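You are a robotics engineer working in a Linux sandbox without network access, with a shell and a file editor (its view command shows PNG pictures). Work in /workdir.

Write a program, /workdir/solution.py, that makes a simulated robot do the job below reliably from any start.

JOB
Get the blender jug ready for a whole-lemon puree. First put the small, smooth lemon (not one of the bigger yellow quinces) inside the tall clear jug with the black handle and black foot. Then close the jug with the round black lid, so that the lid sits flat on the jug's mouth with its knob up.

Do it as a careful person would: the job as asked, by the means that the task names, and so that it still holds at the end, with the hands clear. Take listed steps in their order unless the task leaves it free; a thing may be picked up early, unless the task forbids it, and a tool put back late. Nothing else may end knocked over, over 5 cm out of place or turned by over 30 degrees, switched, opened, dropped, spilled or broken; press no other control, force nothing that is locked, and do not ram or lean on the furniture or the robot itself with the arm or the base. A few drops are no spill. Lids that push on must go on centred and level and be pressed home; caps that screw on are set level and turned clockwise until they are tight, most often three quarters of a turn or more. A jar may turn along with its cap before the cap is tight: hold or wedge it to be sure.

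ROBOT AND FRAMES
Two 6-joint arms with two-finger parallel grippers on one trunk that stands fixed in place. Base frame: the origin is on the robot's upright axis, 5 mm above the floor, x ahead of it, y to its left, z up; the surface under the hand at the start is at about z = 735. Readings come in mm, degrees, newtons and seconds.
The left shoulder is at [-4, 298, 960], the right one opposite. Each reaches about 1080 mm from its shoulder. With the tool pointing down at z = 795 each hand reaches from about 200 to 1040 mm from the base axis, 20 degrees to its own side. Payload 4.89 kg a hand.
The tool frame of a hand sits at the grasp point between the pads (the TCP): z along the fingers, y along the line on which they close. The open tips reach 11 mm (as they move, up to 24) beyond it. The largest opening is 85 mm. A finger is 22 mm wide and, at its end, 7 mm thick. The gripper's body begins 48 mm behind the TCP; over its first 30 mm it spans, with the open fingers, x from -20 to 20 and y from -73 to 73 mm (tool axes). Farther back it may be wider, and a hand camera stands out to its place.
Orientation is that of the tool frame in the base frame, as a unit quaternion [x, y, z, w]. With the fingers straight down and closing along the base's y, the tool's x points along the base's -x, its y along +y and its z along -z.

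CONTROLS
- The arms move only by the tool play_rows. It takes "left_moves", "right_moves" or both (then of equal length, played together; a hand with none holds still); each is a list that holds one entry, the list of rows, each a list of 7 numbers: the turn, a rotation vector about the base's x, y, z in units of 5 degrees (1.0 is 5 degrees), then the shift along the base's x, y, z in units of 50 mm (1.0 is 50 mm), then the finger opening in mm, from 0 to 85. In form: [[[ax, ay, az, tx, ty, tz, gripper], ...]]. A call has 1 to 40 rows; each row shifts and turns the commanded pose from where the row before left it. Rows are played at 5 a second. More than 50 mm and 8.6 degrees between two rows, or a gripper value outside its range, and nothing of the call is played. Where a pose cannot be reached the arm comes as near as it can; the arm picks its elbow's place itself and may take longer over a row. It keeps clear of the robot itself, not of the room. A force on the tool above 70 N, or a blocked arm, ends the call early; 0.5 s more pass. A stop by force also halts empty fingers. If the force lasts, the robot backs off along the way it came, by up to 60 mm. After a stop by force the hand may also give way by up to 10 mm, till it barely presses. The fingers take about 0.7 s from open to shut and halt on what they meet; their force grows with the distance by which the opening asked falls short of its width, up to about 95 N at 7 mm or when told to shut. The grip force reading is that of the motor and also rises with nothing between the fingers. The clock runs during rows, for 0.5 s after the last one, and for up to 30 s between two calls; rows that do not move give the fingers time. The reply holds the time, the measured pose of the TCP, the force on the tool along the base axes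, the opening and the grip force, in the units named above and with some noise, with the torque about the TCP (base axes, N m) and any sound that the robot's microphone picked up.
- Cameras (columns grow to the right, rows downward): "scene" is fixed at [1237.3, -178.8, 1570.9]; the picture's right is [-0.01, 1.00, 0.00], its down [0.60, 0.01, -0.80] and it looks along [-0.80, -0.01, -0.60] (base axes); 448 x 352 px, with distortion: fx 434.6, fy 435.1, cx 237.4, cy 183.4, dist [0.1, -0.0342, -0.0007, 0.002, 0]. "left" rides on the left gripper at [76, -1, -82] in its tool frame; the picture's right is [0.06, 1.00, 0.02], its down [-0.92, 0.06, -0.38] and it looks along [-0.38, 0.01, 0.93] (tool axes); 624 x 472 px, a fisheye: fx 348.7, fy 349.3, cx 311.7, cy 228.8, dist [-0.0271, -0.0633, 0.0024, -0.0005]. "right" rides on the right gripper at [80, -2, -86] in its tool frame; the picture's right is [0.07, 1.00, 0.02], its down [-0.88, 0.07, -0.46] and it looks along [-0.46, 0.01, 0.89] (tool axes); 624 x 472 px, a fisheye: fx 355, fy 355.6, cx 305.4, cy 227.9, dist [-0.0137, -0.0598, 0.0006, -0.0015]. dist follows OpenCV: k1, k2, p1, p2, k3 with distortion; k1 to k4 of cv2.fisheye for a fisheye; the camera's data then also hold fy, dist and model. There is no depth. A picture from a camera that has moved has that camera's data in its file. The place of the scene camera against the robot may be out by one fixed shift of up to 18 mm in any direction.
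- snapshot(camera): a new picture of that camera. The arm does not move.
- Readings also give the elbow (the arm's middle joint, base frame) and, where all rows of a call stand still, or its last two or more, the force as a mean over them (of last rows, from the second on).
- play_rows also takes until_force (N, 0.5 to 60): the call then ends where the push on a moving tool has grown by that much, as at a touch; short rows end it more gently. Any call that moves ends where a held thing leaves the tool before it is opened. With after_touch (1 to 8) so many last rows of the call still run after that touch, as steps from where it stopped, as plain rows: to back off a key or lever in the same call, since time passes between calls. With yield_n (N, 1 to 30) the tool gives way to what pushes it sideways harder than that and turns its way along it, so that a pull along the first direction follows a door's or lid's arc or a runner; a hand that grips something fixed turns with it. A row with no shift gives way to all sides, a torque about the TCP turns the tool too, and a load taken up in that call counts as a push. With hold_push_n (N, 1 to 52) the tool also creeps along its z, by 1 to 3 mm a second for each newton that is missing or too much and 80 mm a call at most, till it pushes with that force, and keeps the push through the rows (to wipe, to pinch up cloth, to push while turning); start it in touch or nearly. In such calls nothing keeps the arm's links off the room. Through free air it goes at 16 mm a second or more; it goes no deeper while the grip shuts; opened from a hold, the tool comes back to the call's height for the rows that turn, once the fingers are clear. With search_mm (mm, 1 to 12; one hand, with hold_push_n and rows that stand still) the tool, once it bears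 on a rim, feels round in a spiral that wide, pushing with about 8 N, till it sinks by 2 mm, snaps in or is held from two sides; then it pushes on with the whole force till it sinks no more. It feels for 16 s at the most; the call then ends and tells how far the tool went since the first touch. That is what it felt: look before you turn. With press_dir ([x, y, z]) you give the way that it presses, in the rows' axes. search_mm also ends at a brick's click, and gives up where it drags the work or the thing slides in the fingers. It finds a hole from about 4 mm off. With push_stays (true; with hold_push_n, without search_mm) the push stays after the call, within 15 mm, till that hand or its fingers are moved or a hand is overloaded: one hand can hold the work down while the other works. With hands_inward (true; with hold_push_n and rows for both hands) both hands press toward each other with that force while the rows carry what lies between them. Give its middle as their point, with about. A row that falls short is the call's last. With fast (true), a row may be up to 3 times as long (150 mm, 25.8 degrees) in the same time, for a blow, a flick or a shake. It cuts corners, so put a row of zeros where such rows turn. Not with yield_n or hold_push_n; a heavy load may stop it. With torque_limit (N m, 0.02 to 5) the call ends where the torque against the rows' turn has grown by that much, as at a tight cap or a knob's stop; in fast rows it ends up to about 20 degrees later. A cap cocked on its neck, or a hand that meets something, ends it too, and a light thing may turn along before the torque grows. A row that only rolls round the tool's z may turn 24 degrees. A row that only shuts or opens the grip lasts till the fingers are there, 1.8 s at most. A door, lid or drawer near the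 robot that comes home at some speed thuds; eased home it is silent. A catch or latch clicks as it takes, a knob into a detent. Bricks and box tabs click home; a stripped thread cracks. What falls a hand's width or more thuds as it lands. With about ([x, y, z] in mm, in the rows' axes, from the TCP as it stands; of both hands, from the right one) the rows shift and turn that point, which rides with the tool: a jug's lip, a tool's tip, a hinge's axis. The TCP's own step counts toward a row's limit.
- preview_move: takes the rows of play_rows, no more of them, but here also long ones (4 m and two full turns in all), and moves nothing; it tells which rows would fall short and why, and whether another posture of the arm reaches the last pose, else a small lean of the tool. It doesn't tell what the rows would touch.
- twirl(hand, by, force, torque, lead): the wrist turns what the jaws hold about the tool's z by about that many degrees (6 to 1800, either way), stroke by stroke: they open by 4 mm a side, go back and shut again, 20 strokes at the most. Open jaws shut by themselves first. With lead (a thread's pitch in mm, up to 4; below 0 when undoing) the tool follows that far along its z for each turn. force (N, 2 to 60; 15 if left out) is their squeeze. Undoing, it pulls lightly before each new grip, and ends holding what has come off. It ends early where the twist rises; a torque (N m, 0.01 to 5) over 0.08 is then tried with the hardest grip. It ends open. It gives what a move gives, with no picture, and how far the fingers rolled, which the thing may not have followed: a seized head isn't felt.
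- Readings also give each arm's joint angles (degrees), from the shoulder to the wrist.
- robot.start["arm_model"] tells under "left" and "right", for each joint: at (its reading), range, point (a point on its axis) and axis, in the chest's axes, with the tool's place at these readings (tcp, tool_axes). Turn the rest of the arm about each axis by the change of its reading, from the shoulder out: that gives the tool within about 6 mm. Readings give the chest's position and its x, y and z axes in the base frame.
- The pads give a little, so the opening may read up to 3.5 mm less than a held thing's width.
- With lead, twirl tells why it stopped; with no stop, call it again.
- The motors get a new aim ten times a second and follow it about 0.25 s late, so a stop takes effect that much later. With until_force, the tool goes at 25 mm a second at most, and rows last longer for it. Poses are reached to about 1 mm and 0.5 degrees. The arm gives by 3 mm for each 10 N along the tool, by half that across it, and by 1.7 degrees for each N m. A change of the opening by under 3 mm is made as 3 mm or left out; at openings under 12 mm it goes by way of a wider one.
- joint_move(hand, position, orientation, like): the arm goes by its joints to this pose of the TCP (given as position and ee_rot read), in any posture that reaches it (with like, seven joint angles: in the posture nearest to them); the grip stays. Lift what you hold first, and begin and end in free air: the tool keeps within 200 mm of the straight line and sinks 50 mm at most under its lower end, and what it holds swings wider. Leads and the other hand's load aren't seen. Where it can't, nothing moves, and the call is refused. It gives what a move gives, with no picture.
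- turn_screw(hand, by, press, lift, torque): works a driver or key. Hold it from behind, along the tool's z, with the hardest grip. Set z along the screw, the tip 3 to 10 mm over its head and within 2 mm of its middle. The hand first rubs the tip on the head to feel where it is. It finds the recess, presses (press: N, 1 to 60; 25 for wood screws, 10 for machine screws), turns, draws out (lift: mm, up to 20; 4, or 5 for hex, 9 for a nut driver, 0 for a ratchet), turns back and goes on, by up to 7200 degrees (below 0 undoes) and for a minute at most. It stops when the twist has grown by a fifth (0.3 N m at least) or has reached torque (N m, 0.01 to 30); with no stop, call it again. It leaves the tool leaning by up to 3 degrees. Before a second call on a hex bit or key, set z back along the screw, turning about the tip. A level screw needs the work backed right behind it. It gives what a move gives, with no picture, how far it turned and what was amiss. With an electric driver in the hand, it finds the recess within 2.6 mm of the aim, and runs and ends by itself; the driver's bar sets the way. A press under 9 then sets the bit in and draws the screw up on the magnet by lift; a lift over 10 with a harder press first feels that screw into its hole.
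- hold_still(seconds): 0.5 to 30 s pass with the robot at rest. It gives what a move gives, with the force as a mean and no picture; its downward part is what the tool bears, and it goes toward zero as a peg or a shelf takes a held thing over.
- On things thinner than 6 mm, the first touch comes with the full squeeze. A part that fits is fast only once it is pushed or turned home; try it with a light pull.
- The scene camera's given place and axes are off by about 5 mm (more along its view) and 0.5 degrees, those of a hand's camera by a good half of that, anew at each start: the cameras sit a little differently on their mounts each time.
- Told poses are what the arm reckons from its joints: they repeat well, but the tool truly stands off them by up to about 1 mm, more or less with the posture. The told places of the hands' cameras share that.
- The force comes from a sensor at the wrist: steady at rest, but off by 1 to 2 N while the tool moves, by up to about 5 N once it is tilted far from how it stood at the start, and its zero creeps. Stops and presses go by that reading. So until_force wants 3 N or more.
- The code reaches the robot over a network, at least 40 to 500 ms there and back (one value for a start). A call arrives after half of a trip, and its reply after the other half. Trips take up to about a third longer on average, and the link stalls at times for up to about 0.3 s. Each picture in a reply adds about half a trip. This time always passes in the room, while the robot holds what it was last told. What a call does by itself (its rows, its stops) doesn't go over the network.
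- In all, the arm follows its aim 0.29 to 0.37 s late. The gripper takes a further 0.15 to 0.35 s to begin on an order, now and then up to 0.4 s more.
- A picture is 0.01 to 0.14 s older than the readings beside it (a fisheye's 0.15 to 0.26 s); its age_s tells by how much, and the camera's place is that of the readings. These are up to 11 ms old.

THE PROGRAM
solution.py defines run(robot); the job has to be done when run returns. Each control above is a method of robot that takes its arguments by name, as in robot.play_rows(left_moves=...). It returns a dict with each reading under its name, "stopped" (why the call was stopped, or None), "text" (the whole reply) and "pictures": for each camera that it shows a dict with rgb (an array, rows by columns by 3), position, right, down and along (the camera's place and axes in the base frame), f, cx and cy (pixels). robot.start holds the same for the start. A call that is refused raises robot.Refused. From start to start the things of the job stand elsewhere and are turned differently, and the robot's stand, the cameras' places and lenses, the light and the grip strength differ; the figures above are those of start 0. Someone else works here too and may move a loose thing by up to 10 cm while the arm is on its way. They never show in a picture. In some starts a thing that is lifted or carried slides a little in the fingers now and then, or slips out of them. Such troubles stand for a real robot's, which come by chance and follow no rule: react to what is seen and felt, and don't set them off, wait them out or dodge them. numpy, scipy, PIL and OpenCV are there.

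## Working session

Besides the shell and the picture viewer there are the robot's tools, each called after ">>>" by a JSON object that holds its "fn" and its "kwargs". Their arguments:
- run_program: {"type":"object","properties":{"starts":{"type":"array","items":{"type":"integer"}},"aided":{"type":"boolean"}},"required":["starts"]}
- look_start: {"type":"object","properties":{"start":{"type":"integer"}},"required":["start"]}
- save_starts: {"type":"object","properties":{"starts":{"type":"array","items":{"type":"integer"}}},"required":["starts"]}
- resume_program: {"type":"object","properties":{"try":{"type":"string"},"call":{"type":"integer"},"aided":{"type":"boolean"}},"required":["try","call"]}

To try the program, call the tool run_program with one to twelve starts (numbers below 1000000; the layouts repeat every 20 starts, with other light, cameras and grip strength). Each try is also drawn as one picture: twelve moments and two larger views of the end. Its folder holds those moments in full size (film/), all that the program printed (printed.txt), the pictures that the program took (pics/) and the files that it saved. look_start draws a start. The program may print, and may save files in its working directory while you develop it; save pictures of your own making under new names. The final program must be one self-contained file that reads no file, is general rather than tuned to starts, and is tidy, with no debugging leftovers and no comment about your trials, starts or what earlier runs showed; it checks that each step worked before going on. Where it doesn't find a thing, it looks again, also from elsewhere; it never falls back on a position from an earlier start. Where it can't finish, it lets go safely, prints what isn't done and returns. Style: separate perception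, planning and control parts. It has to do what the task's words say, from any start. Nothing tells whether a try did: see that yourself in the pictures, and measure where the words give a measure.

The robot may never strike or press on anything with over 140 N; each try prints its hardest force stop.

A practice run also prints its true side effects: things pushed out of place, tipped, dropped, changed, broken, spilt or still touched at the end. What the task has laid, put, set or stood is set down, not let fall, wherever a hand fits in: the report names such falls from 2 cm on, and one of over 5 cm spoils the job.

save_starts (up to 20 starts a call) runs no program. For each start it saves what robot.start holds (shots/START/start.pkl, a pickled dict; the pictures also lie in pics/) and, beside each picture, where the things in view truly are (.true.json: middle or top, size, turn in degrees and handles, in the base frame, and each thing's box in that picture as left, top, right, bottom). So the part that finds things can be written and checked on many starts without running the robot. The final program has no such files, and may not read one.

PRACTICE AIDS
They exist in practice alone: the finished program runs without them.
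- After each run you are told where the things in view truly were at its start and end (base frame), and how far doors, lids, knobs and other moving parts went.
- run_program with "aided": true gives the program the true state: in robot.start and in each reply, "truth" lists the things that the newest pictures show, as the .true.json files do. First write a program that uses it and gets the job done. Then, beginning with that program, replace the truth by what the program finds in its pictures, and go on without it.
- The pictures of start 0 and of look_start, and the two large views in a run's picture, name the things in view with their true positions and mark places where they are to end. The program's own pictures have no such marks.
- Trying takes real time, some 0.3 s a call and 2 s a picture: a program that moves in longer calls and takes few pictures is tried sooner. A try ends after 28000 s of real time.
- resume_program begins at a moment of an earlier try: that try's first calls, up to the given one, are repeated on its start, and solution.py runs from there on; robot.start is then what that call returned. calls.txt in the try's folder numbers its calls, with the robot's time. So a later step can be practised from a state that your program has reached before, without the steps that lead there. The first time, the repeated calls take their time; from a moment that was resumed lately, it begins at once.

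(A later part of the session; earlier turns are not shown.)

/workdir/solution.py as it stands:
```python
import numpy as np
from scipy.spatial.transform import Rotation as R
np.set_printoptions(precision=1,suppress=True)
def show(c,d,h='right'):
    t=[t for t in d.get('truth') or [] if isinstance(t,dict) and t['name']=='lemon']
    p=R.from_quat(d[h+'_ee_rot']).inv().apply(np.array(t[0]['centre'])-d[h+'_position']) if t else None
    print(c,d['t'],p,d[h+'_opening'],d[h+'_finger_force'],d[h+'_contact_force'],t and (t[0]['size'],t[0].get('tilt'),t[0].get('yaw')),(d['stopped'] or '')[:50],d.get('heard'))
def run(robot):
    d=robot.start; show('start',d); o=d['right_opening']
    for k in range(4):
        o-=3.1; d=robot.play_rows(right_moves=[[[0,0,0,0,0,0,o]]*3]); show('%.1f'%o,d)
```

>>> {"fn": "resume_program", "kwargs": {"try": "024_start215", "call": 26, "aided": true}}

```text
start 215: the program ran to its end; ended at 64 s after 4 calls; force stops 0; side effects: lemon is still touched; picture: runs/025_start215/film.png
truly, at the start (base frame, mm): lemon middle [762.0, -461.0, 728.0], turned -93.0 degrees; blender jug middle [555.0, 41.0, 802.0], turned -10.0 degrees; blender lid middle [565.0, 257.0, 717.0], turned 163.0 degrees; pink rose middle [455.0, -305.0, 769.0], turned -94.0 degrees; evening primrose flower middle [483.0, -340.0, 767.0], turned -92.0 degrees; mallow flower middle [513.0, -326.0, 755.0], turned -93.0 degrees; red rose middle [435.0, -340.0, 772.0], turned -93.0 degrees; mint sprig middle [520.0, -335.0, 737.0], turned -94.0 degrees; short yarrow sprig middle [448.0, -328.0, 733.0], turned -93.0 degrees
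truly, at the end (base frame, mm): lemon middle [762.0, -462.0, 728.0], turned -93.0 degrees; blender jug middle [555.0, 41.0, 802.0], turned -10.0 degrees; blender lid middle [565.0, 257.0, 717.0], turned 163.0 degrees; leafy quince middle [801.0, -499.0, 744.0], turned -94.0 degrees; loose thyme stalk middle [678.0, -434.0, 710.0], turned -93.0 degrees; plastic stopper middle [694.0, -385.0, 713.0], turned -93.0 degrees; quince middle [719.0, -568.0, 731.0], turned -170.0 degrees; bottle cap middle [869.0, -413.0, 705.0], turned -106.0 degrees; crumpled tissue middle [723.0, -325.0, 727.0]; mobile phone middle [595.0, -529.0, 701.0], turned -93.0 degrees; oval grater middle [614.0, -302.0, 718.0], turned -106.0 degrees; table spoon middle [600.0, -638.0, 703.0], turned -5.0 degrees; chopping board middle [660.0, -266.0, 703.0], turned -87.0 degrees; glass jar middle [762.0, -683.0, 756.0], turned -144.0 degrees; lemon balm sprig middle [512.0, -372.0, 743.0], turned -92.0 degrees; thyme sprig middle [537.0, -370.0, 732.0], turned -92.0 degrees
truly, parts that move: spray button slides from 0 (shut) to 4 (open) mm: -0 at the start, -0 to -0 on the way, -0 at the end
start 56.8 [0.4 1.1 5.7] 61.1 0.1 [-0.4, 0.6, 0.6] ([62.0, 65.0, 61.0], 2, -93.0)  None
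58.0 58.5 [0.4 1.  5.8] 58.8 2.0 [-0.1, 0.7, 0.8] ([62.0, 65.0, 61.0], 2, -93.0)  None
54.9 60.3 [0.4 0.9 6.4] 56.7 11.8 [-0.8, 1.0, 1.9] ([62.0, 65.0, 61.0], 2, -93.0)  None
51.8 62.2 [0.4 0.9 6.7] 55.6 26.0 [-0.8, 0.5, 3.9] ([62.0, 65.0, 61.0], 2, -93.0)  None
48.7 63.8 [0.2 0.4 7.1] 53.6 30.5 [-1.7, 1.9, 4.1] ([62.0, 65.0, 61.0], 2, -93.0)  None
```

View /workdir/v/a.jpg

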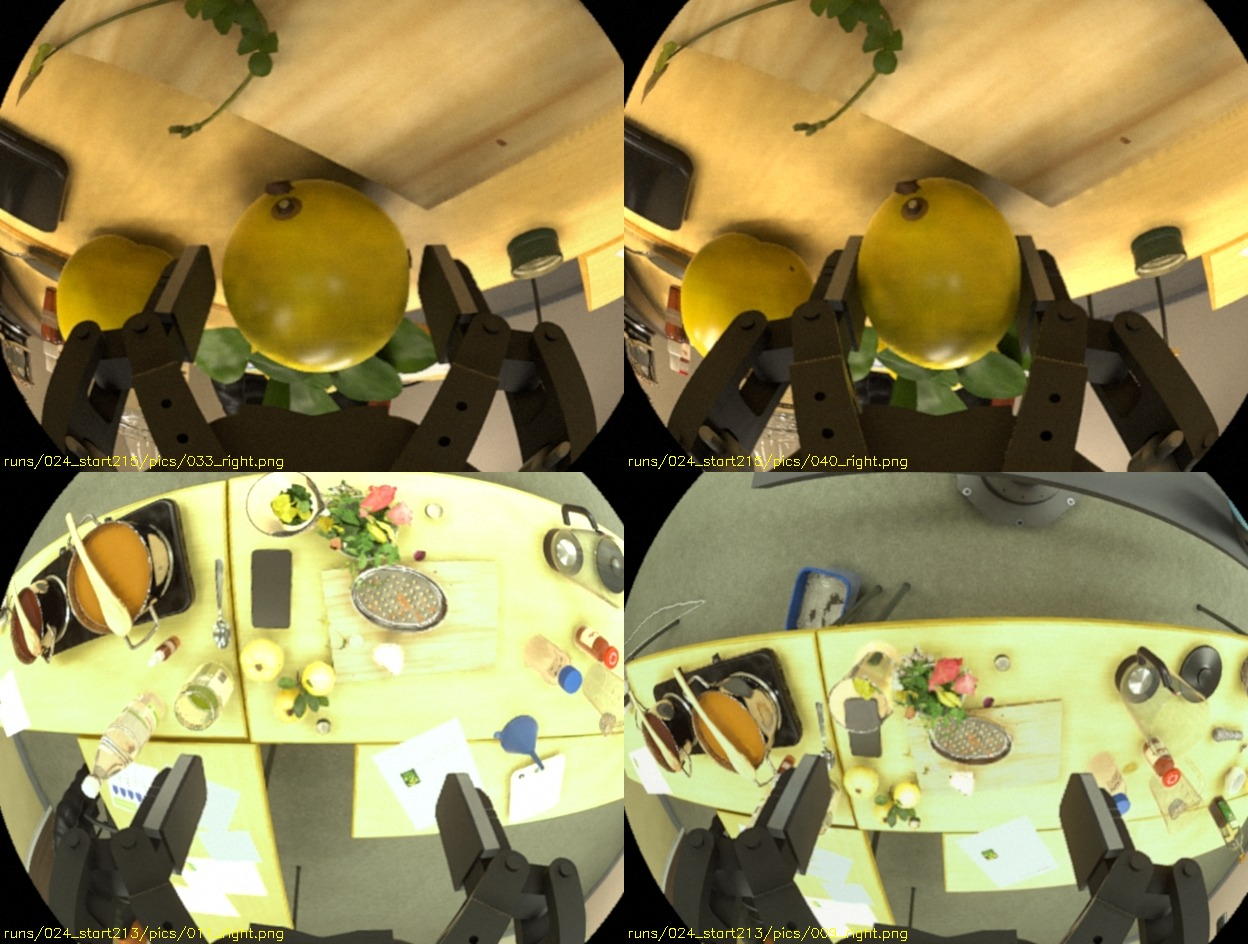

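```bash
cd /workdir; sed -i 's/for k in range(4):/for k in range(0):/' solution.py
```

```text
(no output)
```

>>> {"fn": "resume_program", "kwargs": {"try": "024_start215", "call": 28, "aided": true}}

```text
start 215: the program ran to its end; ended at 61 s after 0 calls; force stops 0; side effects: lemon broken; lemon is still touched; picture: runs/026_start215/film.png
truly, at the start (base frame, mm): lemon middle [762.0, -461.0, 728.0], turned -93.0 degrees; blender jug middle [555.0, 41.0, 802.0], turned -10.0 degrees; blender lid middle [565.0, 257.0, 717.0], turned 163.0 degrees; pink rose middle [455.0, -305.0, 769.0], turned -94.0 degrees; evening primrose flower middle [483.0, -340.0, 767.0], turned -92.0 degrees; mallow flower middle [513.0, -326.0, 755.0], turned -93.0 degrees; red rose middle [435.0, -340.0, 772.0], turned -93.0 degrees; mint sprig middle [520.0, -335.0, 737.0], turned -94.0 degrees; short yarrow sprig middle [448.0, -328.0, 733.0], turned -93.0 degrees
truly, at the end (base frame, mm): lemon middle [762.0, -462.0, 728.0], turned -94.0 degrees; blender jug middle [555.0, 41.0, 802.0], turned -10.0 degrees; blender lid middle [565.0, 257.0, 717.0], turned 163.0 degrees; leafy quince middle [801.0, -498.0, 744.0], turned -94.0 degrees; loose thyme stalk middle [678.0, -434.0, 710.0], turned -93.0 degrees; plastic stopper middle [694.0, -385.0, 713.0], turned -93.0 degrees; quince middle [719.0, -568.0, 731.0], turned -170.0 degrees; bottle cap middle [869.0, -413.0, 705.0], turned -106.0 degrees; crumpled tissue middle [723.0, -325.0, 727.0]; mobile phone middle [595.0, -529.0, 701.0], turned -93.0 degrees; oval grater middle [614.0, -302.0, 718.0], turned -106.0 degrees; table spoon middle [600.0, -638.0, 703.0], turned -5.0 degrees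; chopping board middle [660.0, -266.0, 703.0], turned -87.0 degrees; glass jar middle [762.0, -683.0, 756.0], turned -144.0 degrees; lemon balm sprig middle [512.0, -372.0, 743.0], turned -92.0 degrees; thyme sprig middle [537.0, -370.0, 732.0], turned -92.0 degrees
start 61.0 [0.3 0.4 5.8] 54.9 0.1 [-0.7, 0.6, 0.3] ([62.0, 65.0, 61.0], 4, -94.0) stopped in row 3 (right hand): the held thing left None
```

>>> {"fn": "resume_program", "kwargs": {"try": "024_start215", "call": 29, "aided": true}}

```text
start 215: the program ran to its end; ended at 63 s after 0 calls; force stops 0; side effects: lemon broken; lemon is still touched; picture: runs/027_start215/film.png
truly, at the start (base frame, mm): lemon middle [762.0, -461.0, 728.0], turned -93.0 degrees; blender jug middle [555.0, 41.0, 802.0], turned -10.0 degrees; blender lid middle [565.0, 257.0, 717.0], turned 163.0 degrees; pink rose middle [455.0, -305.0, 769.0], turned -94.0 degrees; evening primrose flower middle [483.0, -340.0, 767.0], turned -92.0 degrees; mallow flower middle [513.0, -326.0, 755.0], turned -93.0 degrees; red rose middle [435.0, -340.0, 772.0], turned -93.0 degrees; mint sprig middle [520.0, -335.0, 737.0], turned -94.0 degrees; short yarrow sprig middle [448.0, -328.0, 733.0], turned -93.0 degrees
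truly, at the end (base frame, mm): lemon middle [762.0, -462.0, 728.0], turned -94.0 degrees; blender jug middle [555.0, 41.0, 802.0], turned -10.0 degrees; blender lid middle [565.0, 257.0, 717.0], turned 163.0 degrees; leafy quince middle [801.0, -498.0, 744.0], turned -94.0 degrees; loose thyme stalk middle [678.0, -434.0, 710.0], turned -93.0 degrees; plastic stopper middle [694.0, -385.0, 713.0], turned -93.0 degrees; quince middle [719.0, -568.0, 731.0], turned -170.0 degrees; bottle cap middle [869.0, -413.0, 705.0], turned -106.0 degrees; crumpled tissue middle [723.0, -325.0, 727.0]; mobile phone middle [595.0, -529.0, 701.0], turned -93.0 degrees; oval grater middle [614.0, -302.0, 718.0], turned -106.0 degrees; table spoon middle [600.0, -638.0, 703.0], turned -5.0 degrees; chopping board middle [660.0, -266.0, 703.0], turned -87.0 degrees; glass jar middle [762.0, -683.0, 756.0], turned -144.0 degrees; lemon balm sprig middle [512.0, -372.0, 743.0], turned -92.0 degrees; thyme sprig middle [537.0, -370.0, 732.0], turned -92.0 degrees
start 62.5 [0.4 0.4 6.3] 53.3 6.8 [-1.0, 0.8, 1.0] ([62.0, 65.0, 61.0], 4, -94.0)  None
```

>>> {"fn": "resume_program", "kwargs": {"try": "024_start215", "call": 30, "aided": true}}

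```text
start 215: the program ran to its end; ended at 64 s after 0 calls; force stops 0; side effects: lemon broken; lemon is still touched; picture: runs/028_start215/film.png
truly, at the start (base frame, mm): lemon middle [762.0, -461.0, 728.0], turned -93.0 degrees; blender jug middle [555.0, 41.0, 802.0], turned -10.0 degrees; blender lid middle [565.0, 257.0, 717.0], turned 163.0 degrees; pink rose middle [455.0, -305.0, 769.0], turned -94.0 degrees; evening primrose flower middle [483.0, -340.0, 767.0], turned -92.0 degrees; mallow flower middle [513.0, -326.0, 755.0], turned -93.0 degrees; red rose middle [435.0, -340.0, 772.0], turned -93.0 degrees; mint sprig middle [520.0, -335.0, 737.0], turned -94.0 degrees; short yarrow sprig middle [448.0, -328.0, 733.0], turned -93.0 degrees
truly, at the end (base frame, mm): lemon middle [762.0, -462.0, 728.0], turned -94.0 degrees; blender jug middle [555.0, 41.0, 802.0], turned -10.0 degrees; blender lid middle [565.0, 257.0, 717.0], turned 163.0 degrees; leafy quince middle [801.0, -498.0, 744.0], turned -94.0 degrees; loose thyme stalk middle [678.0, -434.0, 710.0], turned -93.0 degrees; plastic stopper middle [694.0, -385.0, 713.0], turned -93.0 degrees; quince middle [719.0, -568.0, 731.0], turned -170.0 degrees; bottle cap middle [869.0, -413.0, 705.0], turned -106.0 degrees; crumpled tissue middle [723.0, -325.0, 727.0]; mobile phone middle [595.0, -529.0, 701.0], turned -93.0 degrees; oval grater middle [614.0, -302.0, 718.0], turned -106.0 degrees; table spoon middle [600.0, -638.0, 703.0], turned -5.0 degrees; chopping board middle [660.0, -266.0, 703.0], turned -87.0 degrees; glass jar middle [762.0, -683.0, 756.0], turned -144.0 degrees; lemon balm sprig middle [512.0, -372.0, 743.0], turned -92.0 degrees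; thyme sprig middle [537.0, -370.0, 732.0], turned -92.0 degrees
start 64.3 [0.4 0.5 6.7] 51.5 22.0 [-1.2, 0.7, 1.3] ([62.0, 65.0, 61.0], 4, -94.0)  None
```

```bash
cd /workdir; cat > dev/stub_head.py <<'E'
import numpy as np
from scipy.spatial.transform import Rotation as R
np.set_printoptions(precision=1,suppress=True)
OUT=[]
def lem(d,h='right'):
    t=[t for t in d.get('truth') or [] if isinstance(t,dict) and t['name']=='lemon']
    return (R.from_quat(d[h+'_ee_rot']).inv().apply(np.array(t[0]['centre'])-d[h+'_position']),t[0].get('tilt'),t[0].get('yaw')) if t else None
def g(robot,o,n=3,**k):
    d=robot.play_rows(right_moves=[[[0,0,0,0,0,0,float(o)]]*n],**k)
    d['s']='%.1f>%.1f/%.1f%s%s'%(o,d['right_opening'],d['right_finger_force'],'!' if d['stopped'] else '',d.get('heard') or '')
    return d
def run(robot):
    try: body(robot)
    finally: open('out.txt','w').write('\n'.join(OUT)+'\n')
E
cat dev/stub_head.py - > solution.py <<'E'
def body(robot):
    for c in range(30):
        ds=[g(robot,o) for o in (61.1,58.0,54.9,64.2)]
        OUT.append('%d '%c+' '.join(d['s'] for d in ds)+' %s %s'%(lem(ds[2]),ds[2]['right_contact_force']))
E
```

```text
(no output)
```

>>> {"fn": "resume_program", "kwargs": {"try": "024_start215", "call": 25, "aided": true}}

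```text
start 215: the program ran to its end; ended at 255 s after 120 calls; force stops 0; side effects: the hand isn't clear of lemon; picture: runs/029_start215/film.png
truly, at the start (base frame, mm): lemon middle [762.0, -461.0, 728.0], turned -93.0 degrees; blender jug middle [555.0, 41.0, 802.0], turned -10.0 degrees; blender lid middle [565.0, 257.0, 717.0], turned 163.0 degrees; pink rose middle [455.0, -305.0, 769.0], turned -94.0 degrees; evening primrose flower middle [483.0, -340.0, 767.0], turned -92.0 degrees; mallow flower middle [513.0, -326.0, 755.0], turned -93.0 degrees; red rose middle [435.0, -340.0, 772.0], turned -93.0 degrees; mint sprig middle [520.0, -335.0, 737.0], turned -94.0 degrees; short yarrow sprig middle [448.0, -328.0, 733.0], turned -93.0 degrees
truly, at the end (base frame, mm): lemon middle [762.0, -462.0, 726.0], turned -104.0 degrees; blender jug middle [555.0, 41.0, 802.0], turned -10.0 degrees; blender lid middle [565.0, 257.0, 717.0], turned 163.0 degrees; leafy quince middle [802.0, -499.0, 744.0], turned -95.0 degrees; loose thyme stalk middle [678.0, -434.0, 710.0], turned -93.0 degrees; plastic stopper middle [694.0, -385.0, 713.0], turned -93.0 degrees; quince middle [719.0, -568.0, 731.0], turned -170.0 degrees; bottle cap middle [869.0, -413.0, 705.0], turned -106.0 degrees; crumpled tissue middle [723.0, -325.0, 727.0]; mobile phone middle [595.0, -529.0, 701.0], turned -93.0 degrees; oval grater middle [614.0, -302.0, 718.0], turned -106.0 degrees; table spoon middle [600.0, -638.0, 703.0], turned -5.0 degrees; chopping board middle [660.0, -266.0, 703.0], turned -87.0 degrees; glass jar middle [762.0, -683.0, 756.0], turned -144.0 degrees; lemon balm sprig middle [512.0, -372.0, 743.0], turned -92.0 degrees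; thyme sprig middle [537.0, -370.0, 732.0], turned -92.0 degrees
truly, parts that move: spray button slides from 0 (shut) to 4 (open) mm: -0 at the start, -0 to -0 on the way, -0 at the end
```

```bash
cd /workdir; cat $(ls -d runs/*_start215 | tail -1)/out.txt
```

```text
0 61.1>61.1/0.0 58.0>58.8/1.8 54.9>56.7/11.8 64.2>64.0/0.0 (array([0.4, 1. , 6.1]), 2, -93.0) [-0.6, 1.2, 1.9]
1 61.1>61.1/0.4 58.0>58.8/2.0 54.9>56.7/11.5 64.2>64.7/0.4 (array([-0.4,  0.2,  6.5]), 3, -94.0) [-0.8, 1.4, 2.0]
2 61.1>60.8/0.0 58.0>58.5/2.4 54.9>56.7/11.9 64.2>64.7/0.1 (array([0.7, 0.2, 7.2]), 4, -94.0) [-0.8, 0.9, 1.9]
3 61.1>60.8/0.4 58.0>58.5/3.1 54.9>56.7/12.0 64.2>64.7/0.3 (array([0.2, 0.1, 7.4]), 6, -95.0) [-0.9, 0.8, 1.8]
4 61.1>60.8/0.3 58.0>58.5/2.2 54.9>56.7/9.0 64.2>64.5/0.2 (array([ 0.4, -0.5,  6.5]), 7, -97.0) [-1.4, 0.3, 1.1]
5 61.1>61.1/0.7 58.0>58.8/1.1 54.9>56.7/9.9 64.2>64.7/0.4 (array([2.8, 0.1, 6. ]), 12, -101.0) [-0.3, 0.6, 1.5]
6 61.1>60.8/0.7 58.0>58.5/1.2 54.9>56.7/7.8 64.2>64.0/0.1 (array([2.5, 0.1, 5.8]), 15, -104.0) [-0.2, 0.5, 1.7]
7 61.1>61.1/0.3 58.0>58.5/0.8 54.9>56.4/10.4 64.2>64.7/0.1 (array([1.5, 0.2, 8.2]), 19, -104.0) [-0.1, 0.5, 2.9]
8 61.1>61.6/0.1 58.0>58.0/1.9 54.9>56.7/8.3 64.2>64.0/0.1 (array([1.6, 0.6, 7.5]), 19, -104.0) [0.2, 0.6, 1.3]
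9 61.1>61.1/0.0 58.0>58.5/0.7 54.9>56.4/10.4 64.2>64.7/0.2 (array([1.5, 0.7, 7.9]), 19, -104.0) [-0.2, 0.9, 1.8]
10 61.1>61.6/0.1 58.0>58.8/0.5 54.9>56.4/9.4 64.2>64.0/0.1 (array([1.2, 0.8, 7.8]), 19, -104.0) [-0.5, 0.8, 1.7]
11 61.1>60.8/0.0 58.0>58.5/1.8 54.9>56.7/8.0 64.2>64.0/0.0 (array([1.3, 0.1, 7.8]), 19, -104.0) [0.4, 1.2, 0.8]
12 61.1>61.1/0.1 58.0>58.5/0.4 54.9>56.4/10.4 64.2>64.7/0.1 (array([ 0.9, -0.2,  7.1]), 19, -104.0) [-0.1, 0.7, 2.1]
13 61.1>61.6/0.2 58.0>58.0/1.7 54.9>56.4/8.9 64.2>64.0/0.1 (array([ 1.4, -0.4,  7.5]), 20, -103.0) [-0.2, 1.1, 1.8]
14 61.1>61.1/0.1 58.0>58.5/1.0 54.9>56.7/7.4 64.2>64.0/0.0 (array([ 1.4, -0.3,  7.7]), 19, -103.0) [-0.6, 0.7, 2.1]
15 61.1>61.1/0.0 58.0>58.5/0.6 54.9>56.4/10.6 64.2>64.7/0.1 (array([ 0.9, -0.3,  7.5]), 19, -103.0) [-0.5, 0.9, 2.1]
16 61.1>61.6/0.2 58.0>58.0/1.6 54.9>56.7/8.5 64.2>64.0/0.1 (array([1.3, 0.6, 7.8]), 19, -103.0) [-0.5, 1.2, 1.7]
17 61.1>61.1/0.0 58.0>58.5/1.1 54.9>56.7/7.6 64.2>64.0/0.0 (array([0.9, 0.6, 7.5]), 19, -103.0) [-0.3, 0.7, 1.5]
18 61.1>61.1/0.0 58.0>58.5/0.3 54.9>56.4/10.4 64.2>64.7/0.0 (array([0.9, 0.5, 7.9]), 19, -104.0) [-0.1, 0.7, 1.5]
19 61.1>61.6/0.0 58.0>58.0/1.9 54.9>56.7/7.6 64.2>64.0/0.1 (array([0.7, 0.5, 7.7]), 19, -104.0) [-0.6, 0.8, 1.6]
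20 61.1>61.1/0.1 58.0>58.5/0.7 54.9>56.4/10.5 64.2>64.7/0.0 (array([0.7, 0.6, 8.3]), 19, -104.0) [-0.3, 0.7, 1.9]
21 61.1>61.6/0.1 58.0>58.8/0.8 54.9>56.4/9.0 64.2>64.7/0.1 (array([1. , 0.5, 7.3]), 19, -104.0) [0.0, 0.6, 1.1]
22 61.1>60.8/0.0 58.0>58.5/1.7 54.9>56.7/8.1 64.2>64.0/0.1 (array([1. , 0.6, 7.8]), 19, -104.0) [-0.1, 0.9, 1.5]
23 61.1>61.1/0.1 58.0>58.5/1.2 54.9>56.4/10.7 64.2>64.7/0.0 (array([1.1, 0.4, 8.1]), 19, -104.0) [0.0, 0.8, 3.5]
24 61.1>61.6/0.1 58.0>58.0/1.6 54.9>56.7/8.3 64.2>64.0/0.0 (array([0.6, 0.3, 7.6]), 19, -104.0) [0.1, 0.9, 1.4]
25 61.1>61.1/0.0 58.0>58.5/1.1 54.9>56.4/10.8 64.2>64.7/0.1 (array([0.7, 0.4, 8.3]), 19, -104.0) [0.0, 1.1, 1.7]
26 61.1>61.6/0.1 58.0>58.8/0.4 54.9>56.4/9.0 64.2>64.7/0.1 (array([1.2, 0.3, 7.5]), 20, -104.0) [0.0, 0.6, 0.5]
27 61.1>60.8/0.0 58.0>58.5/1.1 54.9>56.7/7.5 64.2>64.0/0.1 (array([1.3, 0.1, 7.8]), 19, -104.0) [-0.4, 1.1, 1.4]
28 61.1>61.1/0.1 58.0>58.5/0.9 54.9>56.4/10.8 64.2>64.7/0.0 (array([0.8, 0.2, 7.4]), 19, -104.0) [-0.1, 1.2, 1.5]
29 61.1>61.6/0.0 58.0>58.0/1.9 54.9>56.4/8.5 64.2>64.0/0.0 (array([0.8, 0.2, 8.1]), 19, -104.0) [-0.2, 1.3, 1.3]
```

```bash
cd /workdir; cat dev/stub_head.py - > solution.py <<'E'
def body(robot):
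    d=robot.start
    OUT.append('start %s %s %s'%(d['right_opening'],d['right_finger_force'],lem(d)))
    d=g(robot,54.7); OUT.append(d['s']); g(robot,66)
    rng=np.random.default_rng(1)
    for c in range(70):
        o=rng.uniform(60,63); ds=[g(robot,o)]
        while ds[-1]['right_finger_force']<9 and o>50:
            o-=3.1; ds.append(g(robot,o))
        OUT.append('%d '%c+' '.join(d['s'] for d in ds)+' %s %s'%(lem(ds[-1]),ds[-1]['right_contact_force']))
        if ds[-1]['right_opening']<53.5: break
        a=rng.uniform(-1.6,1.6)
        robot.play_rows(right_moves=[[[0,0,a,0,0,0,float(o)]]*2])
        g(robot,70,1)
        robot.play_rows(right_moves=[[[0,0,-a,0,0,0,70]]*2])
E
```

```text
(no output)
```

>>> {"fn": "resume_program", "kwargs": {"try": "024_start215", "call": 27, "aided": true}}

```text
start 215: the program ran to its end; ended at 171 s after 72 calls; force stops 0; side effects: lemon broken; lemon is still touched; picture: runs/030_start215/film.png
truly, at the start (base frame, mm): lemon middle [762.0, -461.0, 728.0], turned -93.0 degrees; blender jug middle [555.0, 41.0, 802.0], turned -10.0 degrees; blender lid middle [565.0, 257.0, 717.0], turned 163.0 degrees; pink rose middle [455.0, -305.0, 769.0], turned -94.0 degrees; evening primrose flower middle [483.0, -340.0, 767.0], turned -92.0 degrees; mallow flower middle [513.0, -326.0, 755.0], turned -93.0 degrees; red rose middle [435.0, -340.0, 772.0], turned -93.0 degrees; mint sprig middle [520.0, -335.0, 737.0], turned -94.0 degrees; short yarrow sprig middle [448.0, -328.0, 733.0], turned -93.0 degrees
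truly, at the end (base frame, mm): lemon middle [760.0, -461.0, 726.0], turned -102.0 degrees; blender jug middle [555.0, 41.0, 802.0], turned -10.0 degrees; blender lid middle [565.0, 257.0, 717.0], turned 163.0 degrees; leafy quince middle [803.0, -498.0, 744.0], turned -98.0 degrees; loose thyme stalk middle [678.0, -434.0, 710.0], turned -93.0 degrees; plastic stopper middle [694.0, -385.0, 713.0], turned -93.0 degrees; quince middle [719.0, -568.0, 731.0], turned -170.0 degrees; bottle cap middle [869.0, -413.0, 705.0], turned -106.0 degrees; crumpled tissue middle [723.0, -325.0, 727.0]; mobile phone middle [595.0, -529.0, 701.0], turned -93.0 degrees; oval grater middle [614.0, -302.0, 718.0], turned -106.0 degrees; table spoon middle [600.0, -638.0, 703.0], turned -5.0 degrees; chopping board middle [660.0, -266.0, 703.0], turned -87.0 degrees; glass jar middle [762.0, -683.0, 756.0], turned -144.0 degrees; lemon balm sprig middle [512.0, -372.0, 743.0], turned -92.0 degrees; thyme sprig middle [537.0, -370.0, 732.0], turned -92.0 degrees
```

```bash
cd /workdir; cat $(ls -d runs/*_start215 | tail -1)/out.txt | sed 's/array//' | cut -c1-120
```

```text
start 58.0 0.4 (([0.7, 1. , 5.4]), 4, -94.0)
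54.7>55.9/4.4
0 61.5>61.6/0.1 58.4>58.5/0.1 55.3>56.4/2.8 52.2>54.3/13.1 (([0.4, 0.1, 7.4]), 6, -96.0) [-1.5, 1.0, 1.4]
1 60.4>60.8/0.0 57.3>67.1/0.1! 54.2>55.9/10.1 (([ 4. , -0.3,  6.7]), 20, -93.0) [-0.7, 0.9, 1.9]
2 60.9>61.1/0.1 57.8>57.7/8.5 54.7>56.7/14.7 (([3.8, 0.4, 7.3]), 20, -79.0) [-0.5, 0.8, 3.5]
3 62.5>62.9/0.1 59.4>60.1/0.0 56.3>57.7/8.0 53.2>56.4/18.5 (([3.5, 0.1, 7.8]), 20, -81.0) [-0.2, 0.5, 2.7]
4 61.6>61.6/0.1 58.5>59.3/1.8 55.4>57.2/11.3 (([ 2.8, -0.1,  7.5]), 20, -84.0) [-0.2, 1.2, 2.2]
5 62.3>62.4/0.1 59.2>59.3/0.0 56.1>56.7/2.3 53.0>55.1/11.6 (([ 3.2, -0.4,  7.9]), 20, -99.0) [-0.3, 0.7, 1.2]
6 61.0>61.1/0.1 57.9>58.0/0.1 54.8>56.4/5.0 51.7>54.9/15.0 (([ 2.6, -0.3,  7.8]), 20, -98.0) [-1.0, 1.0, 1.0]
7 60.9>60.8/0.0 57.8>58.5/2.1 54.7>56.7/11.6 (([ 2.9, -0.3,  7.2]), 20, -89.0) [-0.4, 1.0, 1.6]
8 60.4>60.8/0.0 57.3>58.5/3.3! 54.2>56.4/11.1 (([ 3.1, -0.1,  7.4]), 20, -91.0) [-0.4, 1.3, 1.9]
9 60.6>60.3/0.0 57.5>58.0/0.9 54.4>57.2/0.5! 51.3>53.6/11.4 (([3. , 0. , 7.8]), 20, -95.0) [-0.7, 0.6, 1.9]
10 62.3>62.9/0.1 59.2>58.8/0.0 56.1>55.9/0.1 53.0>54.1/5.0 49.9>52.5/14.9 (([3.1, 0. , 8.3]), 20, -102.0) [-1.0, 0.3, 3.
```

```bash
cd /workdir; cat dev/stub_head.py - > solution.py <<'E'
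def body(robot):
    rng=np.random.default_rng(2)
    for c in range(110):
        o=rng.uniform(52.8,55.3) if c<70 else rng.uniform(55.5,58.5)
        ds=[g(robot,o)]
        a=rng.uniform(-1.6,1.6)
        d=robot.play_rows(right_moves=[[[0,0,a,0,0,0,float(o)]]*2])
        e=g(robot,74,1)
        OUT.append('%d '%c+ds[0]['s']+' then %.1f/%.1f%s'%(d['right_opening'],d['right_finger_force'],'!' if d['stopped'] else '')+' %s'%(lem(ds[-1])[1:],))
        robot.play_rows(right_moves=[[[0,0,-a,0,0,0,74]]*2])
E
```

```text
(no output)
```

>>> {"fn": "resume_program", "kwargs": {"try": "024_start215", "call": 25, "aided": true}}

```text
start 215: the program ran to its end; ended at 721 s after 440 calls; force stops 0; side effects: the hand isn't clear of lemon; picture: runs/031_start215/film.png
truly, at the start (base frame, mm): lemon middle [762.0, -461.0, 728.0], turned -93.0 degrees; blender jug middle [555.0, 41.0, 802.0], turned -10.0 degrees; blender lid middle [565.0, 257.0, 717.0], turned 163.0 degrees; pink rose middle [455.0, -305.0, 769.0], turned -94.0 degrees; evening primrose flower middle [483.0, -340.0, 767.0], turned -92.0 degrees; mallow flower middle [513.0, -326.0, 755.0], turned -93.0 degrees; red rose middle [435.0, -340.0, 772.0], turned -93.0 degrees; mint sprig middle [520.0, -335.0, 737.0], turned -94.0 degrees; short yarrow sprig middle [448.0, -328.0, 733.0], turned -93.0 degrees
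truly, at the end (base frame, mm): lemon middle [769.0, -475.0, 726.0], turned -162.0 degrees; blender jug middle [555.0, 41.0, 802.0], turned -10.0 degrees; blender lid middle [565.0, 257.0, 717.0], turned 163.0 degrees; loose thyme stalk middle [678.0, -434.0, 710.0], turned -93.0 degrees; leafy quince middle [809.0, -509.0, 744.0], turned -90.0 degrees; plastic stopper middle [694.0, -385.0, 713.0], turned -93.0 degrees; quince middle [719.0, -568.0, 731.0], turned -170.0 degrees; bottle cap middle [869.0, -413.0, 705.0], turned -106.0 degrees; crumpled tissue middle [723.0, -325.0, 727.0]; mobile phone middle [595.0, -529.0, 701.0], turned -93.0 degrees; oval grater middle [614.0, -302.0, 718.0], turned -106.0 degrees; table spoon middle [600.0, -638.0, 703.0], turned -5.0 degrees; chopping board middle [660.0, -266.0, 703.0], turned -87.0 degrees; glass jar middle [762.0, -683.0, 756.0], turned -144.0 degrees; lemon balm sprig middle [512.0, -372.0, 743.0], turned -92.0 degrees; thyme sprig middle [537.0, -370.0, 732.0], turned -92.0 degrees
```

```bash
cd /workdir; cat $(ls -d runs/*_start215 | tail -1)/out.txt | sed 's/\.0)/)/' | paste - - -
```

```text
0 53.5>56.4/15.9 then 56.4/15.8 (2, -93)	1 54.8>56.7/8.0 then 56.7/7.2 (14, -105)	2 54.3>57.2/14.5 then 57.2/14.3 (19, -119)
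3 53.3>56.7/17.6 then 56.7/17.8 (19, -112)	4 53.5>56.7/16.8 then 56.7/17.2 (19, -125)	5 54.2>57.7/12.1 then 57.7/12.3 (19, -120)
6 53.9>57.2/19.7 then 57.7/19.6 (19, -130)	7 53.9>57.2/14.7 then 57.2/14.3 (19, -124)	8 55.2>57.7/11.4 then 57.7/11.0 (19, -120)
9 53.8>57.2/17.0 then 57.2/16.8 (19, -115)	10 53.7>57.2/15.7 then 57.2/15.5 (20, -124)	11 55.0>57.2/11.5 then 57.2/11.9 (19, -123)
12 53.6>57.2/17.4 then 56.7/17.2 (19, -114)	13 54.0>56.4/11.9 then 56.4/11.6 (17, -103)	14 53.1>56.4/15.1 then 56.4/15.6 (18, -98)
15 53.3>56.7/16.2 then 56.7/16.6 (21, -110)	16 54.5>56.7/9.7 then 56.7/9.3 (19, -99)	17 54.4>58.0/19.7 then 58.0/20.2 (17, -89)
18 54.1>57.2/18.4 then 57.2/18.2 (18, -93)	19 55.0>58.0/15.0 then 58.5/14.3 (19, -91)	20 55.0>58.0/12.8 then 58.0/13.0 (20, -93)
21 54.9>58.0/16.4 then 58.0/16.6 (19, -90)	22 54.5>58.0/15.1 then 58.0/16.2 (19, -90)	23 54.1>57.2/15.7 then 57.2/15.1 (19, -95)
24 53.1>55.6/14.5 then 55.6/14.1 (21, -104)	25 54.6>57.7/11.7 then 57.7/11.7 (21, -118)	26 55.0>57.7/9.5 then 57.7/9.7 (21, -120)
27 53.8>56.7/14.2 then 56.7/14.0 (19, -109)	28 54.3>57.7/13.1 then 57.2/12.4 (19, -95)	29 53.8>58.0/21.2 then 58.0/20.7 (20, -88)
30 53.2>56.4/14.9 then 56.4/14.2 (19, -98)	31 54.3>56.7/10.4 then 56.7/10.8 (21, -107)	32 52.8>56.7/19.0 then 56.7/19.1 (21, -119)
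33 53.0>56.4/14.7 then 56.4/14.5 (20, -108)	34 54.0>57.2/11.9 then 57.2/11.6 (19, -110)	35 54.1>56.4/11.0 then 56.4/12.0 (19, -106)
36 54.7>57.7/14.6 then 57.7/14.3 (17, -93)	37 54.3>58.0/15.7 then 58.0/15.8 (19, -91)	38 55.2>58.5/11.3 then 58.5/11.6 (19, -92)
39 54.5>56.7/11.3 then 56.7/11.4 (19, -100)	40 52.9>55.9/17.3 then 55.9/17.3 (19, -99)	41 55.1>56.7/7.7 then 56.7/7.6 (20, -105)
42 52.8>56.4/20.2 then 56.4/20.9 (19, -97)	43 52.8>55.9/14.1 then 55.9/13.8 (20, -103)	44 53.1>57.2/20.3 then 56.7/19.3 (19, -94)
45 55.3>57.7/7.7 then 57.7/8.0 (22, -108)	46 53.6>56.7/15.1 then 56.7/14.8 (21, -109)	47 53.8>56.7/16.4 then 56.7/16.5 (21, -121)
48 54.1>57.2/16.4 then 57.2/16.1 (21, -124)	49 53.2>57.7/23.7 then 57.7/23.6 (20, -140)	50 53.9>57.2/17.3 then 57.2/20.4 (20, -149)
51 54.3>57.2/18.4 then 57.2/18.6 (21, -154)	52 55.1>58.5/19.8 then 58.5/19.8 (20, -158)	53 52.9>57.2/27.0 then 57.2/26.9 (19, -144)
54 54.2>57.2/18.7 then 57.2/19.4 (20, -153)	55 53.0>57.2/27.0 then 57.2/27.1 (19, -145)	56 53.9>57.2/19.7 then 57.2/19.9 (20, -153)
57 55.1>57.7/12.9 then 57.7/12.7 (20, -149)	58 54.8>58.5/15.1 then 58.5/15.2 (19, -138)	59 55.2>57.7/13.8 then 57.7/13.8 (20, -151)
60 53.0>57.2/22.8 then 57.2/22.0 (20, -147)	61 54.4>57.2/18.0 then 57.2/19.2 (21, -152)	62 53.9>57.2/22.4 then 57.2/21.9 (21, -154)
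63 54.9>57.7/16.0 then 57.7/16.9 (19, -145)	64 54.8>58.0/15.5 then 58.0/15.5 (19, -144)	65 55.2>58.0/10.9 then 58.0/10.6 (21, -148)
66 55.2>58.0/13.7 then 58.0/13.4 (19, -145)	67 55.0>58.5/18.5 then 58.5/18.9 (19, -157)	68 54.6>57.7/19.8 then 57.7/19.0 (20, -155)
69 54.2>58.5/26.2 then 58.5/26.2 (19, -163)	70 55.8>59.3/20.4 then 59.3/20.8 (19, -169)	71 58.2>60.8/11.7 then 60.8/12.1 (20, 175)
72 56.1>59.5/19.9 then 59.5/19.4 (20, -179)	73 56.9>60.1/19.4 then 60.1/19.0 (19, 174)	74 55.9>59.5/18.9 then 59.5/18.8 (19, -175)
75 58.3>60.1/8.3 then 60.1/8.0 (19, -161)	76 57.4>60.1/13.2 then 60.1/13.5 (19, -167)	77 57.6>60.1/14.4 then 60.1/14.1 (19, -172)
78 56.9>60.3/15.6 then 60.3/15.8 (20, 175)	79 57.4>60.3/15.0 then 60.3/15.1 (20, 178)	80 58.2>60.3/10.4 then 60.3/10.3 (19, -175)
81 56.0>60.1/21.7 then 60.1/22.1 (20, 176)	82 57.2>60.3/15.5 then 60.3/14.6 (19, 173)	83 57.6>60.1/13.0 then 60.1/13.2 (20, -172)
84 58.4>60.1/9.9 then 60.3/10.6 (19, -165)	85 56.3>59.5/19.9 then 59.5/20.3 (20, -173)	86 56.4>59.5/17.1 then 59.5/17.4 (19, -175)
87 58.4>60.3/8.4 then 60.3/9.2 (19, -170)	88 57.1>60.3/16.1 then 60.3/16.4 (20, 179)	89 57.0>60.1/14.8 then 60.1/14.1 (19, -176)
90 57.7>60.1/10.0 then 60.1/9.6 (19, -162)	91 55.8>56.4/19.8! then 56.4/15.8 (20, -152)	92 55.7>58.0/13.0 then 58.0/12.0 (20, -159)
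93 58.4>59.3/2.4 then 58.8/1.6 (19, -150)	94 57.9>59.5/9.7 then 59.5/9.3 (20, -163)	95 58.2>58.8/4.8 then 58.8/3.2 (19, -155)
96 57.6>59.3/8.1 then 58.8/7.3 (20, -160)	97 55.7>58.8/18.4 then 58.8/18.8 (19, -166)	98 55.6>58.0/10.7 then 58.0/10.5 (19, -157)
99 56.4>57.7/6.9 then 57.7/6.7 (19, -152)	100 58.2>58.8/1.7 then 58.8/1.7 (19, -152)	101 56.9>58.5/9.5 then 58.5/9.3 (20, -158)
102 56.1>58.5/14.5 then 58.5/13.8 (21, -161)	103 56.0>58.5/14.8 then 58.5/14.7 (19, -161)	104 57.3>58.5/3.7 then 58.0/4.3 (19, -151)
105 58.4>64.5/2.2! then 58.8/4.2 (19, -157)	106 57.5>59.3/7.2 then 59.3/6.9 (20, -161)	107 56.3>58.0/6.7 then 57.7/5.7 (19, -152)
108 58.2>60.1/7.9 then 60.1/7.6 (20, -165)	109 56.0>57.7/7.0 then 57.7/6.6 (20, -150)	
```

```bash
cd /workdir; cat dev/stub_head.py - > solution.py <<'E'
def body(robot):
    for o in (55.5,54.5,53.5,52.5,51.5,50.5,49.5,48.5):
        a=g(robot,o); b=g(robot,o,25); g(robot,74,1); c=g(robot,55.0); g(robot,74,1)
        OUT.append(' '.join([a['s'],b['s'],'check',c['s'],str(lem(b))]))
        if c['right_finger_force']<4: break
E
```

```text
(no output)
```

>>> {"fn": "resume_program", "kwargs": {"try": "016_start25", "call": 25, "aided": true}}

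```text
start 25: the program ran to its end; ended at 90 s after 15 calls; force stops 0; side effects: the hand isn't clear of lemon; picture: runs/032_start25/film.png
truly, at the start (base frame, mm): lemon middle [781.0, -448.0, 767.0], turned -91.0 degrees; blender jug middle [541.0, 14.0, 844.0], turned -91.0 degrees; blender lid middle [467.0, 221.0, 756.0], turned 57.0 degrees; pink rose middle [460.0, -298.0, 810.0], turned -91.0 degrees; evening primrose flower middle [490.0, -333.0, 807.0], turned -89.0 degrees; red rose middle [440.0, -335.0, 812.0], turned -91.0 degrees; short yarrow sprig middle [454.0, -323.0, 773.0], turned -91.0 degrees; mint sprig middle [528.0, -327.0, 776.0], turned -93.0 degrees; clover sprig middle [457.0, -341.0, 766.0], turned -91.0 degrees; thyme sprig middle [546.0, -362.0, 771.0], turned -90.0 degrees; pink yarrow sprig middle [440.0, -383.0, 774.0], turned -91.0 degrees; lemon balm sprig middle [521.0, -366.0, 782.0], turned -90.0 degrees; white yarrow sprig middle [459.0, -400.0, 783.0], turned -89.0 degrees; rosemary sprig middle [509.0, -393.0, 774.0], turned -90.0 degrees; open primrose flower middle [451.0, -482.0, 827.0], turned -91.0 degrees; rosebud sprig middle [505.0, -397.0, 782.0], turned -88.0 degrees
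truly, at the end (base frame, mm): lemon middle [783.0, -449.0, 765.0], turned -92.0 degrees; blender jug middle [541.0, 14.0, 844.0], turned -91.0 degrees; blender lid middle [467.0, 221.0, 756.0], turned 57.0 degrees; loose thyme stalk middle [694.0, -424.0, 748.0], turned -91.0 degrees; leafy quince middle [824.0, -485.0, 784.0], turned -93.0 degrees; plastic stopper middle [709.0, -372.0, 752.0], turned -91.0 degrees; bottle cap middle [886.0, -413.0, 744.0], turned 99.0 degrees; quince middle [740.0, -565.0, 770.0], turned -173.0 degrees; crumpled tissue middle [736.0, -310.0, 766.0]; mobile phone middle [622.0, -542.0, 739.0], turned -90.0 degrees; oval grater middle [623.0, -290.0, 757.0], turned -104.0 degrees; chopping board middle [669.0, -251.0, 741.0], turned -85.0 degrees; glass jar middle [790.0, -677.0, 796.0], turned -142.0 degrees; table spoon middle [581.0, -637.0, 741.0], turned 2.0 degrees; lemon balm sprig middle [521.0, -366.0, 782.0], turned -90.0 degrees; thyme sprig middle [546.0, -362.0, 771.0], turned -90.0 degrees
truly, parts that move: spray button slides from 0 (shut) to 5 (open) mm: -0 at the start, -0 to -0 on the way, -0 at the end
```

>>> {"fn": "resume_program", "kwargs": {"try": "016_start38", "call": 25, "aided": true}}

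```text
start 38: the program ran to its end; ended at 171 s after 40 calls; force stops 0; side effects: lemon broken; the hand isn't clear of lemon; picture: runs/033_start38/film.png
truly, at the start (base frame, mm): lemon middle [759.0, -480.0, 772.0], turned -94.0 degrees; blender jug middle [515.0, 55.0, 848.0], turned -176.0 degrees; blender lid middle [595.0, 248.0, 761.0], turned 85.0 degrees; pink rose middle [446.0, -317.0, 814.0], turned -94.0 degrees; evening primrose flower middle [474.0, -353.0, 812.0], turned -92.0 degrees; red rose middle [425.0, -353.0, 817.0], turned -94.0 degrees; mint sprig middle [512.0, -349.0, 781.0], turned -95.0 degrees
truly, at the end (base frame, mm): lemon middle [760.0, -482.0, 770.0], turned -102.0 degrees; blender jug middle [515.0, 55.0, 848.0], turned -176.0 degrees; blender lid middle [595.0, 248.0, 761.0], turned 85.0 degrees; leafy quince middle [799.0, -519.0, 789.0], turned -95.0 degrees; loose thyme stalk middle [673.0, -452.0, 753.0], turned -94.0 degrees; plastic stopper middle [690.0, -401.0, 756.0], turned -94.0 degrees; quince middle [712.0, -588.0, 775.0], turned -151.0 degrees; bottle cap middle [867.0, -441.0, 749.0], turned -105.0 degrees; crumpled tissue middle [720.0, -340.0, 771.0]; mobile phone middle [574.0, -570.0, 744.0], turned -95.0 degrees; oval grater middle [609.0, -316.0, 762.0], turned -106.0 degrees; table spoon middle [592.0, -660.0, 747.0], turned -6.0 degrees; chopping board middle [656.0, -279.0, 746.0], turned -87.0 degrees; glass jar middle [758.0, -708.0, 800.0], turned -144.0 degrees; lemon balm sprig middle [504.0, -386.0, 787.0], turned -93.0 degrees; thyme sprig middle [529.0, -384.0, 776.0], turned -93.0 degrees
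truly, parts that move: spray button slides from 0 (shut) to 5 (open) mm: -0 at the start, -0 to -0 on the way, -0 at the end
```

```bash
cd /workdir; for s in 25 38; do cat $(ls -d runs/*_start$s | tail -1)/out.txt; echo; done
```

```text
55.5>57.6/11.3 55.5>57.6/11.7 check 55.0>57.6/10.7 (array([-1.9, -0.2,  8.9]), 3, -92.0)
54.5>57.2/12.6 54.5>57.2/12.2 check 55.0>56.3/22.7! (array([-1.9,  0.2, 11.5]), 19, -92.0)
53.5>56.1/15.4 53.5>56.1/15.5 check 55.0>60.7/1.8! (array([-2.1,  0.2, 11.7]), 19, -91.0)

55.5>58.0/8.8 55.5>58.0/8.9 check 55.0>58.0/8.4 (array([1.4, 0.9, 6.6]), 1, -94.0)
54.5>57.6/10.2 54.5>57.6/10.5 check 55.0>57.6/8.9 (array([3.1, 0.8, 7.5]), 20, -100.0)
53.5>57.2/12.1 53.5>57.2/12.0 check 55.0>58.0/7.5 (array([2.7, 0. , 8.1]), 20, -100.0)
52.5>56.8/14.6 52.5>56.8/14.8 check 55.0>57.6/8.5 (array([ 1.7, -0.1,  9.3]), 19, -100.0)
51.5>55.2/16.2 51.5>55.2/15.7 check 55.0>56.8/4.5 (array([ 0.7, -0.1,  9.3]), 19, -101.0)
50.5>55.2/16.7 50.5>55.2/16.5 check 55.0>56.8/4.8 (array([1.2, 0.6, 9.1]), 19, -101.0)
49.5>53.6/17.5 49.5>53.6/17.9 check 55.0>55.6/5.1 (array([ 1. , -0.2,  9.7]), 19, -101.0)
48.5>52.8/18.0 48.5>52.8/17.9 check 55.0>55.6/1.8 (array([0.1, 0.2, 9.5]), 20, -102.0)
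```

```bash
cd /workdir; cat > dev/body_z.py <<'E'
def place(robot,d,want,turn=0):
    r=R.from_quat(d['right_ee_rot']); s=r.apply(lem(d)[0]-want)
    return robot.play_rows(right_moves=[[[0,0,float(turn),*(s/100).tolist(),74]]*2])
def body(robot):
    rng=np.random.default_rng(3); d=g(robot,74,1); t=[t for t in d['truth'] if isinstance(t,dict) and t['name']=='lemon'][0]
    base=t['size'][0]*0.89; a=0; N={}
    for c in range(160):
        z=(-3,2,7,12)[c%4]
        place(robot,d,np.array([0,0,z]),-a)
        o=base+rng.uniform(-.7,.7); d=g(robot,o); F=d['right_finger_force']; k=bool(d['stopped'])
        if k:
            e=g(robot,o); OUT.append('%d z%d '%(c,z)+d['s']+' '+e['s']+' %s %s'%(lem(d),d['right_contact_force']))
        else: base+=0.12*(F-11)
        a=rng.uniform(-1,1)
        e=robot.play_rows(right_moves=[[[0,0,a,0,0,0,float(o)]]*2])
        if e['stopped']: OUT.append('%d z%d turning'%(c,z))
        N.setdefault(z,[]).append((k,F,o,d['right_opening']))
        d=g(robot,74,1)
    for z,v in N.items(): OUT.append('z %d kicks %d mean %s'%(z,sum(x[0] for x in v),np.mean(v,axis=0)[1:]))
    OUT.append('base %.1f from %.1f'%(base,t['size'][0]*.89))
E
cat dev/stub_head.py dev/body_z.py > solution.py
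```

```text
(no output)
```

>>> {"fn": "resume_program", "kwargs": {"try": "016_start25", "call": 25, "aided": true}}

```text
start 25: the program ran to its end; ended at 1021 s after 656 calls; force stops 0; side effects: lemon broken; picture: runs/034_start25/film.png
truly, at the start (base frame, mm): lemon middle [781.0, -448.0, 767.0], turned -91.0 degrees; blender jug middle [541.0, 14.0, 844.0], turned -91.0 degrees; blender lid middle [467.0, 221.0, 756.0], turned 57.0 degrees; pink rose middle [460.0, -298.0, 810.0], turned -91.0 degrees; evening primrose flower middle [490.0, -333.0, 807.0], turned -89.0 degrees; red rose middle [440.0, -335.0, 812.0], turned -91.0 degrees; short yarrow sprig middle [454.0, -323.0, 773.0], turned -91.0 degrees; mint sprig middle [528.0, -327.0, 776.0], turned -93.0 degrees; clover sprig middle [457.0, -341.0, 766.0], turned -91.0 degrees; thyme sprig middle [546.0, -362.0, 771.0], turned -90.0 degrees; pink yarrow sprig middle [440.0, -383.0, 774.0], turned -91.0 degrees; lemon balm sprig middle [521.0, -366.0, 782.0], turned -90.0 degrees; white yarrow sprig middle [459.0, -400.0, 783.0], turned -89.0 degrees; rosemary sprig middle [509.0, -393.0, 774.0], turned -90.0 degrees; open primrose flower middle [451.0, -482.0, 827.0], turned -91.0 degrees; rosebud sprig middle [505.0, -397.0, 782.0], turned -88.0 degrees
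truly, at the end (base frame, mm): lemon middle [784.0, -467.0, 765.0], turned -92.0 degrees; blender jug middle [541.0, 14.0, 844.0], turned -91.0 degrees; blender lid middle [467.0, 221.0, 756.0], turned 57.0 degrees; leafy quince middle [831.0, -495.0, 784.0], turned -87.0 degrees; loose thyme stalk middle [694.0, -424.0, 748.0], turned -91.0 degrees; quince middle [740.0, -565.0, 770.0], turned -173.0 degrees; plastic stopper middle [709.0, -372.0, 752.0], turned -91.0 degrees; bottle cap middle [886.0, -413.0, 744.0], turned 99.0 degrees; crumpled tissue middle [736.0, -310.0, 766.0]; mobile phone middle [622.0, -542.0, 739.0], turned -90.0 degrees; glass jar middle [790.0, -677.0, 796.0], turned -142.0 degrees; table spoon middle [581.0, -637.0, 741.0], turned 2.0 degrees; oval grater middle [623.0, -290.0, 757.0], turned -104.0 degrees; chopping board middle [669.0, -251.0, 741.0], turned -85.0 degrees; lemon balm sprig middle [521.0, -365.0, 782.0], turned -90.0 degrees; rosemary sprig middle [509.0, -393.0, 774.0], turned -90.0 degrees
```

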